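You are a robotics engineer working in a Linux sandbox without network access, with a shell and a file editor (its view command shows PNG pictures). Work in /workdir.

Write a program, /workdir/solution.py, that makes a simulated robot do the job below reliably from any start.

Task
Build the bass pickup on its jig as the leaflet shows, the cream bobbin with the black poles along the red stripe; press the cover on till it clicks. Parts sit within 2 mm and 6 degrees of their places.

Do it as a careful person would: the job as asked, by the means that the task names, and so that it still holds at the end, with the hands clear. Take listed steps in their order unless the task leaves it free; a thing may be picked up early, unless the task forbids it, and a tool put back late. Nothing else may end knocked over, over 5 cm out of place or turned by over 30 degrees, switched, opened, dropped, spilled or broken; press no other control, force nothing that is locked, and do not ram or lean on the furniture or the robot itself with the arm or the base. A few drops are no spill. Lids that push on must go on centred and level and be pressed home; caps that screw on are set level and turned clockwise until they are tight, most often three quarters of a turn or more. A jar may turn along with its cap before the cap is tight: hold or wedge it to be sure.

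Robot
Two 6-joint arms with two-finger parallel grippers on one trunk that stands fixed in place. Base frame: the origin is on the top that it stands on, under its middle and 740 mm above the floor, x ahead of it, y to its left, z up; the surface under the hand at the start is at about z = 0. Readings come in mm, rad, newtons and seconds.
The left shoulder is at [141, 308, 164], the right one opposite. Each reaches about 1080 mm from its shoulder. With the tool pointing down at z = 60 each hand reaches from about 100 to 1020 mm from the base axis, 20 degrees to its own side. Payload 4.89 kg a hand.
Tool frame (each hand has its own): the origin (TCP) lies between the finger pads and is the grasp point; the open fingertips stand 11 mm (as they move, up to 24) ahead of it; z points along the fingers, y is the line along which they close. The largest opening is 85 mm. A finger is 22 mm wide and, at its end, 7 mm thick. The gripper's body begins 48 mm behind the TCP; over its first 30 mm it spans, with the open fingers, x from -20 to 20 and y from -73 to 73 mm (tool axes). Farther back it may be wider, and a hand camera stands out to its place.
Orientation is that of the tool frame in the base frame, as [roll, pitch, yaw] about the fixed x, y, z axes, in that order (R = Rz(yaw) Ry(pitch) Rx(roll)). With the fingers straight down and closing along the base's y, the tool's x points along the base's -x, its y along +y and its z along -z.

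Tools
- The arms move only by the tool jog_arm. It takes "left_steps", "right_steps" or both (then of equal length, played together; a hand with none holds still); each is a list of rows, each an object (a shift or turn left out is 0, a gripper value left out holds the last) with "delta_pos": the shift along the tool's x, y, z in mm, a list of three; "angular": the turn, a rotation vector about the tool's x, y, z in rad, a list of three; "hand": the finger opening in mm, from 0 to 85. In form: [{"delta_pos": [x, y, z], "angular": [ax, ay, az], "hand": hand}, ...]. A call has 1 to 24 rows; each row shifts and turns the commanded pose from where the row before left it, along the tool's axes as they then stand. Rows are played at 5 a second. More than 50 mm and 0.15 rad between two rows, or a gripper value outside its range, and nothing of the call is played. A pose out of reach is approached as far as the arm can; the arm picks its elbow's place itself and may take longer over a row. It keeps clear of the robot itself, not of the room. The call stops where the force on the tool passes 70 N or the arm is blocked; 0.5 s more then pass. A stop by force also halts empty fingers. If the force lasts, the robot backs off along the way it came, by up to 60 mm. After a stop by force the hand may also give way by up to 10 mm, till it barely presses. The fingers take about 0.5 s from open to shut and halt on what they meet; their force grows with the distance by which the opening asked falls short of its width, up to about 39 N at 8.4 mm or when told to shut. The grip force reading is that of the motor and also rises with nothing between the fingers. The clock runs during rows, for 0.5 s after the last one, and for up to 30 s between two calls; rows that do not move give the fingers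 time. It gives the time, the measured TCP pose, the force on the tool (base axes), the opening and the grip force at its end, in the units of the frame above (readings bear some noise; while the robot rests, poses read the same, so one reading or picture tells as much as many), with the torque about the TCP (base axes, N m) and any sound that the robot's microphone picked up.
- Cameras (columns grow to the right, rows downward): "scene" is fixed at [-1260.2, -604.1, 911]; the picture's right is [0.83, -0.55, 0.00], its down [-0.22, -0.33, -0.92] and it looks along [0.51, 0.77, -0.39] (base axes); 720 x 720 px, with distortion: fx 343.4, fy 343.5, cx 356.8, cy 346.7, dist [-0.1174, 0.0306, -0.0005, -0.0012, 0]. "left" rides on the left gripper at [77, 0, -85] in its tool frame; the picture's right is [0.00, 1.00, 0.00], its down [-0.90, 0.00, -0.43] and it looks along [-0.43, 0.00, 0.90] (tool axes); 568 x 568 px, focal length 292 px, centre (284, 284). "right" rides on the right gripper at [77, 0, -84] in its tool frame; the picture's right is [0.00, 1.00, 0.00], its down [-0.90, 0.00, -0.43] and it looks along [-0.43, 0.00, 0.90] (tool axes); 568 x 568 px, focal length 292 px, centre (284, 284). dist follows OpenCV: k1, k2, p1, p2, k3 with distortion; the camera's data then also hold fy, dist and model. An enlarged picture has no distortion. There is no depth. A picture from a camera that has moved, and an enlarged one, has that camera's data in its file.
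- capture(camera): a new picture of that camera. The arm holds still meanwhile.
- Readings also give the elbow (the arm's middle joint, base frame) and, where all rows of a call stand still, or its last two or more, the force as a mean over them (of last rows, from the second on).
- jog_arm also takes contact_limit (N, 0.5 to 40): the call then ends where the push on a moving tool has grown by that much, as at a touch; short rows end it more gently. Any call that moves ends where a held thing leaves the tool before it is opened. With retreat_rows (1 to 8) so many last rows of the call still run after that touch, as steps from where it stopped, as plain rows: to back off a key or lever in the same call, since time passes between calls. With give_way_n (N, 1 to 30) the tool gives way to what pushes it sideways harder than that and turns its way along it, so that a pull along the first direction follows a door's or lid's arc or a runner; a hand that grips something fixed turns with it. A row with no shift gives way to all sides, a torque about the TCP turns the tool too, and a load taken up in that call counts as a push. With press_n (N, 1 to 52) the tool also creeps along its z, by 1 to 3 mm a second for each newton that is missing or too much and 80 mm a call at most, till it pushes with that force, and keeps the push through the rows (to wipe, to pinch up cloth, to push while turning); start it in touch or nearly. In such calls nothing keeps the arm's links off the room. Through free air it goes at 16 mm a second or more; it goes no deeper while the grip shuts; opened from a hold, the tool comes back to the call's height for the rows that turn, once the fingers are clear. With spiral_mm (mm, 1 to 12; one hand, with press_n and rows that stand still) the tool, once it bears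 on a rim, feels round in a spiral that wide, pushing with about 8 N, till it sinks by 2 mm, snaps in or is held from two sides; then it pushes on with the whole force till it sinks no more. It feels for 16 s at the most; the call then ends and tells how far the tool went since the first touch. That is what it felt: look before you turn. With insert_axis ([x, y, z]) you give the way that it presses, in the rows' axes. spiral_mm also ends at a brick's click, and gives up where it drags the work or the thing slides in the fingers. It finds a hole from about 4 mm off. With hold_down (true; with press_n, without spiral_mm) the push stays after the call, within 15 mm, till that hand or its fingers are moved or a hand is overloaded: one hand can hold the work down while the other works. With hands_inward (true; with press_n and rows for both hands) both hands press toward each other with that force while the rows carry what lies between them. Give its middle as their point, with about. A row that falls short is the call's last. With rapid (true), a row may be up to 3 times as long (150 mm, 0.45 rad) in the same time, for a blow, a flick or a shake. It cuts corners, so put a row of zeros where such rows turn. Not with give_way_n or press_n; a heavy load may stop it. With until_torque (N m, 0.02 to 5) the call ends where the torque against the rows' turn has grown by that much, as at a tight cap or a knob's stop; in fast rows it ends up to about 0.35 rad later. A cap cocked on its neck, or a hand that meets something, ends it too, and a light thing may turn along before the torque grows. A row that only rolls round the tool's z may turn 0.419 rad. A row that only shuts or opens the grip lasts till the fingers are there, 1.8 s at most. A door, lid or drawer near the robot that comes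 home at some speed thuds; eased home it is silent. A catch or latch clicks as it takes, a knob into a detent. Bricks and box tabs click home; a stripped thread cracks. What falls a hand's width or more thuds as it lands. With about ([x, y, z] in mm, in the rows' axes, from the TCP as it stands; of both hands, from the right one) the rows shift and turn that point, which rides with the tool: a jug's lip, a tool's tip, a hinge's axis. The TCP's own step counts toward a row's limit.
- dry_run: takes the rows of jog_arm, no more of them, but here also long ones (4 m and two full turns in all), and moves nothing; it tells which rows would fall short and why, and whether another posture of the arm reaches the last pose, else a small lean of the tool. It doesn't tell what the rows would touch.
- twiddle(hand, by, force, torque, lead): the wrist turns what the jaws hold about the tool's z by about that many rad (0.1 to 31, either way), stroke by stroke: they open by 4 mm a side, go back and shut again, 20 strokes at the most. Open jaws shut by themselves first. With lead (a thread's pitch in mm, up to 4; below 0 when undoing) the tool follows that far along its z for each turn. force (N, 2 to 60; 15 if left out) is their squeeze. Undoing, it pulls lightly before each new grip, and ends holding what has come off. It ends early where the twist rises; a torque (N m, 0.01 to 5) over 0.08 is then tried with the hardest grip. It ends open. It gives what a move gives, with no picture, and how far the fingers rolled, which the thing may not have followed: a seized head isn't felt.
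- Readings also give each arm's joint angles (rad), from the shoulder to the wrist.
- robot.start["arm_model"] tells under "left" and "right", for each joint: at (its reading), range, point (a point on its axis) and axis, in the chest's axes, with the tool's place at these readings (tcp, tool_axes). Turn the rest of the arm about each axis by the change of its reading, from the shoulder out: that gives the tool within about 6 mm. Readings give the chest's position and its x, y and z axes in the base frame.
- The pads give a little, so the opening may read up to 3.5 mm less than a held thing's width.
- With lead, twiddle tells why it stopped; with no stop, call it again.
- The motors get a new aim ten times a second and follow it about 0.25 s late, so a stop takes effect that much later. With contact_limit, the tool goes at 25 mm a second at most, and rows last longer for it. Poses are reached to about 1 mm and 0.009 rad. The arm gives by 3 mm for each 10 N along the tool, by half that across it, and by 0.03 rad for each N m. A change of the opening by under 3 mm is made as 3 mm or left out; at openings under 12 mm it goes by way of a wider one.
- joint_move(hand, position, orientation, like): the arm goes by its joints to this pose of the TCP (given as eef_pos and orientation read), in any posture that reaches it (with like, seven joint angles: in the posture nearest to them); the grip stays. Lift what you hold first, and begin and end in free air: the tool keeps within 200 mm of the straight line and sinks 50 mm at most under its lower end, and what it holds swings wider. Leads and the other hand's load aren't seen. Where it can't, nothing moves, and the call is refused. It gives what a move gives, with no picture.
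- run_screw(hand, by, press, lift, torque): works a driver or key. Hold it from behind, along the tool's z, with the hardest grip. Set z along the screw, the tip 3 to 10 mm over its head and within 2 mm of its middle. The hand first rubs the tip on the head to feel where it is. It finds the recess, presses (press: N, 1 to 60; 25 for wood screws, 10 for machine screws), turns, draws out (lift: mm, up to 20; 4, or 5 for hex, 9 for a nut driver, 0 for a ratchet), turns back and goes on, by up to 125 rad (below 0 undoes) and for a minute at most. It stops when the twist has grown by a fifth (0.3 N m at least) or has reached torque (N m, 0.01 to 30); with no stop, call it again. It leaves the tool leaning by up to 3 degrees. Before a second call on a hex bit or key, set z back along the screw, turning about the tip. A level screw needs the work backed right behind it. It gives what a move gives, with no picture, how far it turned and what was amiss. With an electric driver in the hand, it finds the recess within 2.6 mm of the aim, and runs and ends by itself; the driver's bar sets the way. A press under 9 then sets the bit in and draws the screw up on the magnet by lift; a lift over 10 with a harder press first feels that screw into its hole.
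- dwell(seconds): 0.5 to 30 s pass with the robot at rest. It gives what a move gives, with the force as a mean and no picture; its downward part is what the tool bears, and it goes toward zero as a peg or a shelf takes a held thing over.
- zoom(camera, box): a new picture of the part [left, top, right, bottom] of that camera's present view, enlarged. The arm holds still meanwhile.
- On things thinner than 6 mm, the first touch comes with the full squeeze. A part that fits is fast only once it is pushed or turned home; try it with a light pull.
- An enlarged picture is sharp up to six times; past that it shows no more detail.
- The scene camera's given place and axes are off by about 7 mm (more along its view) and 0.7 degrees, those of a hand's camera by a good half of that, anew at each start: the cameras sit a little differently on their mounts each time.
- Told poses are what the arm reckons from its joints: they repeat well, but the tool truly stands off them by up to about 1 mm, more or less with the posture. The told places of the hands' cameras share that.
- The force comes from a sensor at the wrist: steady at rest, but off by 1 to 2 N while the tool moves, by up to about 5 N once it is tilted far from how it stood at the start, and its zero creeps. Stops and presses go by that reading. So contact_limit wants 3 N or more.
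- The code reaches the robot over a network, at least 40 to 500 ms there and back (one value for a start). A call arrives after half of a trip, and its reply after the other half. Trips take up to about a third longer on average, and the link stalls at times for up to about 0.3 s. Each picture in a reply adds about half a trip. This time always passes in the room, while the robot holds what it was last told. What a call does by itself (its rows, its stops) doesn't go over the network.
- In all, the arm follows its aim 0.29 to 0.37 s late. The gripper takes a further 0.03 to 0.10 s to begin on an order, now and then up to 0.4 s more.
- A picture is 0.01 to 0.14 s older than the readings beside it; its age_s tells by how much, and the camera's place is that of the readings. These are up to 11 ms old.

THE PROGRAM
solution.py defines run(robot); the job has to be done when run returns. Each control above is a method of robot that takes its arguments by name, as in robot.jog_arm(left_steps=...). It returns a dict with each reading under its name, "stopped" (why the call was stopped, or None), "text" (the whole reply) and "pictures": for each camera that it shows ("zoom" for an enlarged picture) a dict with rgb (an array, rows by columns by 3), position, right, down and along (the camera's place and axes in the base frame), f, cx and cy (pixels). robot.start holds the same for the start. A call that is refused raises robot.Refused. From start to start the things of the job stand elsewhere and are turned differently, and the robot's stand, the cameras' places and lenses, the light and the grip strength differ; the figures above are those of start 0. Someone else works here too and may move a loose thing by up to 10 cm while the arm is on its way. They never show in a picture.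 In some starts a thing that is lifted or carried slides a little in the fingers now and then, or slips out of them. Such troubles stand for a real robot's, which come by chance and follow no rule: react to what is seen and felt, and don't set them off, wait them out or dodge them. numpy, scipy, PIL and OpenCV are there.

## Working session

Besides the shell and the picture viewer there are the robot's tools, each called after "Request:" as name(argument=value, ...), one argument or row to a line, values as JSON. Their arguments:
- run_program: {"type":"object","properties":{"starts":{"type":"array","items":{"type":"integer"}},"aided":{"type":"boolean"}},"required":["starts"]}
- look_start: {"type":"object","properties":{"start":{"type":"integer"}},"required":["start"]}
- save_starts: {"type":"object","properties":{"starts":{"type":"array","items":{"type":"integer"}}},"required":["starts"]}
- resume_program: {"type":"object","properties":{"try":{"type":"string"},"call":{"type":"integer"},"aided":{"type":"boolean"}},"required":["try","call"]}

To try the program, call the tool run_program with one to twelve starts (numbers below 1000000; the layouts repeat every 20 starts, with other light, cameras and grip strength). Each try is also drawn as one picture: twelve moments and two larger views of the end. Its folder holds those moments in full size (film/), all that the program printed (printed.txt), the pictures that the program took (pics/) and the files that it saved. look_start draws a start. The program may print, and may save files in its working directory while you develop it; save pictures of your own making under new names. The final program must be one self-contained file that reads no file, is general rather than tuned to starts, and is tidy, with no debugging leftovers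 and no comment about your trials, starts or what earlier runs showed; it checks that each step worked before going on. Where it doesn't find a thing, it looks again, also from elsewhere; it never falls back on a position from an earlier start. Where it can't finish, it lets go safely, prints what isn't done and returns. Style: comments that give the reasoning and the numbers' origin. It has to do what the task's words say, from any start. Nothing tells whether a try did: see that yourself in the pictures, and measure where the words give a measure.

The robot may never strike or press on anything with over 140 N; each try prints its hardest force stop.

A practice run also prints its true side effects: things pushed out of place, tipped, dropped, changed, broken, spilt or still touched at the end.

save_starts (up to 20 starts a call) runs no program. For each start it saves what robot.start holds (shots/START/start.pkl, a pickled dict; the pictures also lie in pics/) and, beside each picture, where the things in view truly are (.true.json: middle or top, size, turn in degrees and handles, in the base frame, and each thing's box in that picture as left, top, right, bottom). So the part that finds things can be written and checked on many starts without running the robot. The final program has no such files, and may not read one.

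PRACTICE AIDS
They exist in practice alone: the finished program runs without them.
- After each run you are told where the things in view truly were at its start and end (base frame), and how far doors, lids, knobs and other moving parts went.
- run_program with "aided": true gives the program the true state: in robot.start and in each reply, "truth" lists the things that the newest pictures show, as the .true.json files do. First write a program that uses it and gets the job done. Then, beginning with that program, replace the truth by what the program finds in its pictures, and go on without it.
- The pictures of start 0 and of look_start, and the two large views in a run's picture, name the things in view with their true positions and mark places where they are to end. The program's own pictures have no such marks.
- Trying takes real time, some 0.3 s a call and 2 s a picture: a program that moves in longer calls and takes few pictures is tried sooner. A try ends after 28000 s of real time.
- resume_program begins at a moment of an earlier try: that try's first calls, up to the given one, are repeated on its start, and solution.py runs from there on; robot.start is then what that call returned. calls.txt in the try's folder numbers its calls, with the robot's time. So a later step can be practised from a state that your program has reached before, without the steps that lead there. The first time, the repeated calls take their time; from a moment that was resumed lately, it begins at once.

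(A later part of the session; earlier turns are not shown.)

Request:
run_program(
  starts=[1,22,3,44,5,66,7,48,9,30,51,12],
  aided=true,
)

```text
start 1: the program ran to its end; ended at 12 s after 5 calls; force stops 0; side effects: none; picture: runs/034_start1/film.png
truly, at the start (base frame, mm): brass baseplate middle [360.0, 175.0, 22.0], turned -90.0 degrees; cream wound bobbin middle [340.0, 20.0, 16.0], turned -93.0 degrees; black pole piece middle [260.0, 318.0, 9.0], turned 10.0 degrees; black pole piece middle [289.0, 222.0, 18.0], turned 175.0 degrees; black wound bobbin middle [417.0, -18.0, 16.0], turned 69.0 degrees; silver pole piece middle [301.0, 127.0, 18.0], turned 28.0 degrees; silver pole piece middle [251.0, -242.0, 9.0], turned -46.0 degrees; pickup cover middle [344.0, -125.0, 14.0], turned -74.0 degrees; leaflet middle [563.0, 9.0, 133.0], turned -91.0 degrees; pickup jig middle [255.0, 20.0, 23.0], turned -90.0 degrees; blue parts board middle [285.0, 20.0, 9.0], turned -90.0 degrees; glockenspiel middle [840.0, 650.0, 80.0], turned -90.0 degrees; leaflet middle [494.0, 1005.0, 133.0], turned -90.0 degrees; drum key middle [779.0, 349.0, 66.0], turned -70.0 degrees
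truly, at the end (base frame, mm): brass baseplate middle [360.0, 175.0, 22.0], turned -90.0 degrees; cream wound bobbin middle [340.0, 20.0, 16.0], turned -93.0 degrees; black wound bobbin middle [417.0, -18.0, 16.0], turned 69.0 degrees; pickup cover middle [344.0, -125.0, 14.0], turned -74.0 degrees; pickup jig middle [255.0, 20.0, 23.0], turned -90.0 degrees; leaflet middle [563.0, 9.0, 133.0], turned -91.0 degrees; blue parts board middle [285.0, 20.0, 9.0], turned -90.0 degrees
[ WARN:0@16.592] global loadsave.cpp:1063 imwrite_ Unsupported depth image for selected encoder is fallbacked to CV_8U.

start 22: the program ran to its end; ended at 13 s after 5 calls; force stops 0; side effects: none; picture: runs/034_start22/film.png
truly, at the start (base frame, mm): brass baseplate middle [360.0, 175.0, 22.0], turned -90.0 degrees; cream wound bobbin middle [340.0, 20.0, 16.0], turned -93.0 degrees; black wound bobbin middle [390.0, 20.0, 16.0], turned -87.0 degrees; pickup cover middle [347.0, -174.0, 14.0], turned -18.0 degrees; leaflet middle [550.0, 24.0, 133.0], turned -90.0 degrees; drum key middle [779.0, 349.0, 66.0], turned -70.0 degrees; board wiper middle [800.0, -50.0, 75.0], turned -10.0 degrees; drum tension gauge middle [810.0, 210.0, 112.0], turned -90.0 degrees; glockenspiel middle [840.0, 650.0, 80.0], turned -90.0 degrees; blue parts board middle [285.0, 20.0, 9.0], turned -90.0 degrees; pickup jig middle [255.0, 20.0, 23.0], turned -90.0 degrees
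truly, at the end (base frame, mm): brass baseplate middle [360.0, 175.0, 22.0], turned -90.0 degrees; cream wound bobbin middle [340.0, 20.0, 16.0], turned -93.0 degrees; black wound bobbin middle [390.0, 20.0, 16.0], turned -87.0 degrees; pickup cover middle [347.0, -174.0, 14.0], turned -18.0 degrees; leaflet middle [550.0, 24.0, 133.0], turned -90.0 degrees; pickup jig middle [255.0, 20.0, 23.0], turned -90.0 degrees; blue parts board middle [285.0, 20.0, 9.0], turned -90.0 degrees
[ WARN:0@14.541] global loadsave.cpp:1063 imwrite_ Unsupported depth image for selected encoder is fallbacked to CV_8U.

start 3: the program ran to its end; ended at 13 s after 5 calls; force stops 0; side effects: none; picture: runs/034_start3/film.png
truly, at the start (base frame, mm): brass baseplate middle [310.0, 225.0, 22.0], turned -90.0 degrees; cream wound bobbin middle [346.0, -27.0, 16.0], turned 21.0 degrees; black wound bobbin middle [373.0, 89.0, 16.0], turned -92.0 degrees; pickup cover middle [287.0, -139.0, 14.0], turned 174.0 degrees; leaflet middle [508.0, 79.0, 133.0], turned -89.0 degrees; drum key middle [729.0, 399.0, 66.0], turned -70.0 degrees; board wiper middle [750.0, 0.0, 75.0], turned -10.0 degrees; drum tension gauge middle [760.0, 260.0, 112.0], turned -90.0 degrees; glockenspiel middle [790.0, 700.0, 80.0], turned -90.0 degrees
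truly, at the end (base frame, mm): brass baseplate middle [310.0, 225.0, 22.0], turned -90.0 degrees; cream wound bobbin middle [346.0, -27.0, 16.0], turned 21.0 degrees; black wound bobbin middle [373.0, 89.0, 16.0], turned -92.0 degrees; pickup cover middle [287.0, -139.0, 14.0], turned 174.0 degrees; leaflet middle [508.0, 79.0, 133.0], turned -89.0 degrees; pickup jig middle [205.0, 70.0, 23.0], turned -90.0 degrees; blue parts board middle [235.0, 70.0, 9.0], turned -90.0 degrees; drum key middle [729.0, 399.0, 66.0], turned -70.0 degrees
[ WARN:0@16.150] global loadsave.cpp:1063 imwrite_ Unsupported depth image for selected encoder is fallbacked to CV_8U.

start 44: the program ran to its end; ended at 12 s after 5 calls; force stops 0; side effects: none; picture: runs/034_start44/film.png
truly, at the start (base frame, mm): brass baseplate middle [310.0, 125.0, 22.0], turned -90.0 degrees; cream wound bobbin middle [290.0, -30.0, 16.0], turned -93.0 degrees; black pole piece middle [148.0, 225.0, 9.0], turned 79.0 degrees; black pole piece middle [281.0, 227.0, 9.0], turned 131.0 degrees; black pole piece middle [214.0, 217.0, 9.0], turned -17.0 degrees; black wound bobbin middle [328.0, -156.0, 16.0], turned 10.0 degrees; silver pole piece middle [223.0, -207.0, 18.0], turned -47.0 degrees; silver pole piece middle [95.0, -203.0, 18.0], turned -132.0 degrees; silver pole piece middle [260.0, -141.0, 18.0], turned 81.0 degrees; pickup cover middle [341.0, -220.0, 14.0], turned 6.0 degrees; drum key middle [729.0, 299.0, 66.0], turned -70.0 degrees; drum tension gauge middle [760.0, 160.0, 112.0], turned -90.0 degrees; leaflet middle [510.0, -23.0, 133.0], turned -88.0 degrees; board wiper middle [750.0, -100.0, 75.0], turned -10.0 degrees; glockenspiel middle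 [790.0, 600.0, 80.0], turned -90.0 degrees
truly, at the end (base frame, mm): brass baseplate middle [310.0, 125.0, 22.0], turned -90.0 degrees; cream wound bobbin middle [290.0, -30.0, 16.0], turned -93.0 degrees; black pole piece middle [148.0, 225.0, 9.0], turned 79.0 degrees; black pole piece middle [281.0, 227.0, 9.0], turned 131.0 degrees; black pole piece middle [214.0, 217.0, 9.0], turned -17.0 degrees; black wound bobbin middle [328.0, -156.0, 16.0], turned 10.0 degrees; silver pole piece middle [223.0, -207.0, 18.0], turned -47.0 degrees; silver pole piece middle [95.0, -203.0, 18.0], turned -132.0 degrees; silver pole piece middle [260.0, -141.0, 18.0], turned 81.0 degrees; pickup cover middle [341.0, -220.0, 14.0], turned 6.0 degrees; leaflet middle [510.0, -23.0, 133.0], turned -88.0 degrees; pickup jig middle [205.0, -30.0, 23.0], turned -90.0 degrees; blue parts board middle [235.0, -30.0, 9.0], turned -90.0 degrees
[ WARN:0@14.566] global loadsave.cpp:1063 imwrite_ Unsupported depth image for selected encoder is fallbacked to CV_8U.

start 5: the program ran to its end; ended at 13 s after 5 calls; force stops 0; side effects: none; picture: runs/034_start5/film.png
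truly, at the start (base frame, mm): brass baseplate middle [410.0, 225.0, 22.0], turned -90.0 degrees; cream wound bobbin middle [398.0, 85.0, 16.0], turned 92.0 degrees; black wound bobbin middle [460.0, 31.0, 16.0], turned 112.0 degrees; pickup cover middle [444.0, -90.0, 14.0], turned -176.0 degrees; leaflet middle [614.0, -28.0, 133.0], turned -91.0 degrees; board wiper middle [850.0, 0.0, 75.0], turned -10.0 degrees; blue parts board middle [335.0, 70.0, 9.0], turned -90.0 degrees; pickup jig middle [305.0, 70.0, 23.0], turned -90.0 degrees; drum key middle [829.0, 399.0, 66.0], turned -70.0 degrees
truly, at the end (base frame, mm): brass baseplate middle [410.0, 225.0, 22.0], turned -90.0 degrees; cream wound bobbin middle [398.0, 85.0, 16.0], turned 92.0 degrees; black wound bobbin middle [460.0, 31.0, 16.0], turned 112.0 degrees; pickup cover middle [444.0, -90.0, 14.0], turned -176.0 degrees; pickup jig middle [305.0, 70.0, 23.0], turned -90.0 degrees; blue parts board middle [335.0, 70.0, 9.0], turned -90.0 degrees; leaflet middle [614.0, -28.0, 133.0], turned -91.0 degrees
[ WARN:0@14.272] global loadsave.cpp:1063 imwrite_ Unsupported depth image for selected encoder is fallbacked to CV_8U.

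start 66: the program ran to its end; ended at 12 s after 5 calls; force stops 0; side effects: none; picture: runs/034_start66/film.png
truly, at the start (base frame, mm): brass baseplate middle [410.0, 125.0, 22.0], turned -90.0 degrees; cream wound bobbin middle [390.0, -30.0, 16.0], turned -93.0 degrees; black pole piece middle [338.0, 80.0, 18.0], turned 40.0 degrees; black wound bobbin middle [467.0, -79.0, 16.0], turned 71.0 degrees; silver pole piece middle [443.0, -295.0, 9.0], turned -53.0 degrees; pickup cover middle [441.0, -177.0, 14.0], turned 24.0 degrees; leaflet middle [610.0, -36.0, 133.0], turned -89.0 degrees; drum tension gauge middle [860.0, 160.0, 112.0], turned -90.0 degrees; drum key middle [829.0, 299.0, 66.0], turned -70.0 degrees; blue parts board middle [335.0, -30.0, 9.0], turned -90.0 degrees; pickup jig middle [305.0, -30.0, 23.0], turned -90.0 degrees
truly, at the end (base frame, mm): brass baseplate middle [410.0, 125.0, 22.0], turned -90.0 degrees; cream wound bobbin middle [390.0, -30.0, 16.0], turned -93.0 degrees; black pole piece middle [338.0, 80.0, 18.0], turned 40.0 degrees; black wound bobbin middle [467.0, -79.0, 16.0], turned 71.0 degrees; silver pole piece middle [443.0, -295.0, 9.0], turned -53.0 degrees; pickup cover middle [441.0, -177.0, 14.0], turned 24.0 degrees; pickup jig middle [305.0, -30.0, 23.0], turned -90.0 degrees; blue parts board middle [335.0, -30.0, 9.0], turned -90.0 degrees; leaflet middle [610.0, -36.0, 133.0], turned -89.0 degrees
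[ WARN:0@17.391] global loadsave.cpp:1063 imwrite_ Unsupported depth image for selected encoder is fallbacked to CV_8U.

start 7: the program ran to its end; ended at 12 s after 5 calls; force stops 0; side effects: none; picture: runs/034_start7/film.png
truly, at the start (base frame, mm): brass baseplate middle [410.0, 175.0, 22.0], turned -90.0 degrees; cream wound bobbin middle [458.0, -10.0, 16.0], turned 58.0 degrees; black pole piece middle [375.0, 298.0, 9.0], turned -162.0 degrees; black wound bobbin middle [440.0, -108.0, 16.0], turned -87.0 degrees; silver pole piece middle [369.0, 90.0, 18.0], turned -52.0 degrees; pickup cover middle [374.0, -154.0, 14.0], turned -112.0 degrees; leaflet middle [603.0, 48.0, 133.0], turned -90.0 degrees; board wiper middle [850.0, -50.0, 75.0], turned -10.0 degrees; drum key middle [829.0, 349.0, 66.0], turned -70.0 degrees; drum tension gauge middle [860.0, 210.0, 112.0], turned -90.0 degrees; blue parts board middle [335.0, 20.0, 9.0], turned -90.0 degrees; pickup jig middle [305.0, 20.0, 23.0], turned -90.0 degrees
truly, at the end (base frame, mm): brass baseplate middle [410.0, 175.0, 22.0], turned -90.0 degrees; cream wound bobbin middle [458.0, -10.0, 16.0], turned 58.0 degrees; black pole piece middle [375.0, 298.0, 9.0], turned -162.0 degrees; black wound bobbin middle [440.0, -108.0, 16.0], turned -87.0 degrees; silver pole piece middle [369.0, 90.0, 18.0], turned -52.0 degrees; pickup cover middle [374.0, -154.0, 14.0], turned -112.0 degrees; pickup jig middle [305.0, 20.0, 23.0], turned -90.0 degrees; blue parts board middle [335.0, 20.0, 9.0], turned -90.0 degrees; leaflet middle [603.0, 48.0, 133.0], turned -90.0 degrees
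[ WARN:0@15.325] global loadsave.cpp:1063 imwrite_ Unsupported depth image for selected encoder is fallbacked to CV_8U.

start 48: the program ran to its end; ended at 13 s after 5 calls; force stops 0; side effects: none; picture: runs/034_start48/film.png
truly, at the start (base frame, mm): brass baseplate middle [410.0, 225.0, 22.0], turned -90.0 degrees; cream wound bobbin middle [390.0, 70.0, 16.0], turned -93.0 degrees; black pole piece middle [329.0, 256.0, 18.0], turned 176.0 degrees; black pole piece middle [366.0, 141.0, 18.0], turned 117.0 degrees; black wound bobbin middle [440.0, 70.0, 16.0], turned -87.0 degrees; silver pole piece middle [296.0, 167.0, 18.0], turned -126.0 degrees; silver pole piece middle [335.0, 214.0, 18.0], turned 75.0 degrees; pickup cover middle [447.0, -102.0, 14.0], turned 78.0 degrees; leaflet middle [601.0, 12.0, 133.0], turned -89.0 degrees; blue parts board middle [335.0, 70.0, 9.0], turned -90.0 degrees; pickup jig middle [305.0, 70.0, 23.0], turned -90.0 degrees; drum key middle [829.0, 399.0, 66.0], turned -70.0 degrees
truly, at the end (base frame, mm): brass baseplate middle [410.0, 225.0, 22.0], turned -90.0 degrees; cream wound bobbin middle [390.0, 70.0, 16.0], turned -93.0 degrees; black pole piece middle [329.0, 256.0, 18.0], turned 176.0 degrees; black wound bobbin middle [440.0, 70.0, 16.0], turned -87.0 degrees; pickup cover middle [447.0, -102.0, 14.0], turned 78.0 degrees; pickup jig middle [305.0, 70.0, 23.0], turned -90.0 degrees; blue parts board middle [335.0, 70.0, 9.0], turned -90.0 degrees; leaflet middle [601.0, 12.0, 133.0], turned -89.0 degrees
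[ WARN:0@21.217] global loadsave.cpp:1063 imwrite_ Unsupported depth image for selected encoder is fallbacked to CV_8U.

start 9: the program ran to its end; ended at 13 s after 5 calls; force stops 0; side effects: none; picture: runs/034_start9/film.png
truly, at the start (base frame, mm): brass baseplate middle [410.0, 225.0, 22.0], turned -90.0 degrees; cream wound bobbin middle [390.0, 70.0, 16.0], turned -93.0 degrees; black pole piece middle [365.0, 197.0, 18.0], turned 160.0 degrees; black pole piece middle [407.0, 326.0, 9.0], turned 19.0 degrees; black wound bobbin middle [446.0, 22.0, 16.0], turned -100.0 degrees; silver pole piece middle [330.0, 269.0, 18.0], turned 174.0 degrees; silver pole piece middle [323.0, -24.0, 18.0], turned -177.0 degrees; pickup cover middle [440.0, -138.0, 14.0], turned 8.0 degrees; leaflet middle [609.0, 61.0, 133.0], turned -91.0 degrees; blue parts board middle [335.0, 70.0, 9.0], turned -90.0 degrees; pickup jig middle [305.0, 70.0, 23.0], turned -90.0 degrees; drum key middle [829.0, 399.0, 66.0], turned -70.0 degrees
truly, at the end (base frame, mm): brass baseplate middle [410.0, 225.0, 22.0], turned -90.0 degrees; black pole piece middle [365.0, 197.0, 18.0], turned 160.0 degrees; black pole piece middle [407.0, 326.0, 9.0], turned 19.0 degrees; black wound bobbin middle [446.0, 22.0, 16.0], turned -100.0 degrees; silver pole piece middle [330.0, 269.0, 18.0], turned 174.0 degrees; pickup cover middle [440.0, -138.0, 14.0], turned 8.0 degrees; pickup jig middle [305.0, 70.0, 23.0], turned -90.0 degrees; blue parts board middle [335.0, 70.0, 9.0], turned -90.0 degrees; leaflet middle [609.0, 61.0, 133.0], turned -91.0 degrees
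[ WARN:0@19.837] global loadsave.cpp:1063 imwrite_ Unsupported depth image for selected encoder is fallbacked to CV_8U.

start 30: the program ran to its end; ended at 14 s after 5 calls; force stops 0; side effects: none; picture: runs/034_start30/film.png
truly, at the start (base frame, mm): brass baseplate middle [360.0, 225.0, 22.0], turned -90.0 degrees; cream wound bobbin middle [340.0, 70.0, 16.0], turned -93.0 degrees; black pole piece middle [300.0, 273.0, 18.0], turned 51.0 degrees; black pole piece middle [187.0, 292.0, 18.0], turned 81.0 degrees; black pole piece middle [285.0, -37.0, 18.0], turned -61.0 degrees; black wound bobbin middle [390.0, 70.0, 16.0], turned -87.0 degrees; silver pole piece middle [191.0, -194.0, 9.0], turned -160.0 degrees; silver pole piece middle [315.0, -27.0, 18.0], turned -107.0 degrees; silver pole piece middle [229.0, -29.0, 18.0], turned -65.0 degrees; pickup cover middle [329.0, -115.0, 14.0], turned -136.0 degrees; leaflet middle [564.0, 97.0, 133.0], turned -88.0 degrees; pickup jig middle [255.0, 70.0, 23.0], turned -90.0 degrees; blue parts board middle [285.0, 70.0, 9.0], turned -90.0 degrees; drum key middle [779.0, 399.0, 66.0], turned -70.0 degrees; glockenspiel middle [840.0, 700.0, 80.0], turned -90.0 degrees
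truly, at the end (base frame, mm): brass baseplate middle [360.0, 225.0, 22.0], turned -90.0 degrees; black wound bobbin middle [390.0, 70.0, 16.0], turned -87.0 degrees; pickup cover middle [329.0, -115.0, 14.0], turned -136.0 degrees; pickup jig middle [255.0, 70.0, 23.0], turned -90.0 degrees; blue parts board middle [285.0, 70.0, 9.0], turned -90.0 degrees; leaflet middle [564.0, 97.0, 133.0], turned -88.0 degrees
[ WARN:0@13.573] global loadsave.cpp:1063 imwrite_ Unsupported depth image for selected encoder is fallbacked to CV_8U.

start 51: the program ran to its end; ended at 13 s after 5 calls; force stops 0; side effects: none; picture: runs/034_start51/film.png
truly, at the start (base frame, mm): brass baseplate middle [310.0, 175.0, 22.0], turned -90.0 degrees; cream wound bobbin middle [371.0, 126.0, 16.0], turned -98.0 degrees; black wound bobbin middle [340.0, 20.0, 16.0], turned -87.0 degrees; pickup cover middle [334.0, -114.0, 14.0], turned -170.0 degrees; drum key middle [729.0, 349.0, 66.0], turned -70.0 degrees; leaflet middle [505.0, 20.0, 133.0], turned -90.0 degrees; board wiper middle [750.0, -50.0, 75.0], turned -10.0 degrees; drum tension gauge middle [760.0, 210.0, 112.0], turned -90.0 degrees; glockenspiel middle [790.0, 650.0, 80.0], turned -90.0 degrees; mallet middle [960.0, 669.0, 80.0], turned -90.0 degrees
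truly, at the end (base frame, mm): brass baseplate middle [310.0, 175.0, 22.0], turned -90.0 degrees; cream wound bobbin middle [371.0, 126.0, 16.0], turned -98.0 degrees; pickup cover middle [334.0, -114.0, 14.0], turned -170.0 degrees; leaflet middle [505.0, 20.0, 133.0], turned -90.0 degrees; pickup jig middle [205.0, 20.0, 23.0], turned -90.0 degrees; blue parts board middle [235.0, 20.0, 9.0], turned -90.0 degrees
[ WARN:0@20.970] global loadsave.cpp:1063 imwrite_ Unsupported depth image for selected encoder is fallbacked to CV_8U.

start 12: the program ran to its end; ended at 14 s after 5 calls; force stops 0; side effects: none; picture: runs/034_start12/film.png
truly, at the start (base frame, mm): brass baseplate middle [360.0, 125.0, 22.0], turned -90.0 degrees; cream wound bobbin middle [340.0, -30.0, 16.0], turned -93.0 degrees; black pole piece middle [404.0, 212.0, 5.0], turned 179.0 degrees; black wound bobbin middle [405.0, -78.0, 16.0], turned 101.0 degrees; silver pole piece middle [373.0, -324.0, 9.0], turned -132.0 degrees; pickup cover middle [394.0, -246.0, 12.0], turned -170.0 degrees; leaflet middle [555.0, -30.0, 133.0], turned -90.0 degrees; drum tension gauge middle [810.0, 160.0, 112.0], turned -90.0 degrees; drum key middle [779.0, 299.0, 66.0], turned -70.0 degrees; board wiper middle [800.0, -100.0, 75.0], turned -10.0 degrees; blue parts board middle [285.0, -30.0, 9.0], turned -90.0 degrees; pickup jig middle [255.0, -30.0, 23.0], turned -90.0 degrees
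truly, at the end (base frame, mm): brass baseplate middle [360.0, 125.0, 22.0], turned -90.0 degrees; cream wound bobbin middle [340.0, -30.0, 16.0], turned -93.0 degrees; black pole piece middle [404.0, 212.0, 5.0], turned 179.0 degrees; black wound bobbin middle [405.0, -78.0, 16.0], turned 101.0 degrees; pickup cover middle [394.0, -246.0, 12.0], turned -170.0 degrees; leaflet middle [555.0, -30.0, 133.0], turned -90.0 degrees; pickup jig middle [255.0, -30.0, 23.0], turned -90.0 degrees; blue parts board middle [285.0, -30.0, 9.0], turned -90.0 degrees
[ WARN:0@13.658] global loadsave.cpp:1063 imwrite_ Unsupported depth image for selected encoder is fallbacked to CV_8U.
```

```bash
cd /workdir && python3 - <<'EOF'
import glob,cv2,numpy as np
ims=[cv2.resize(cv2.imread(f),(480,480),interpolation=cv2.INTER_AREA) for f in sorted(glob.glob('runs/034*/leaf.png'))]
cv2.imwrite('m1.png',np.vstack([np.hstack(ims[i:i+4]) for i in range(0,12,4)]))
EOF
```

```text
(no output)
```

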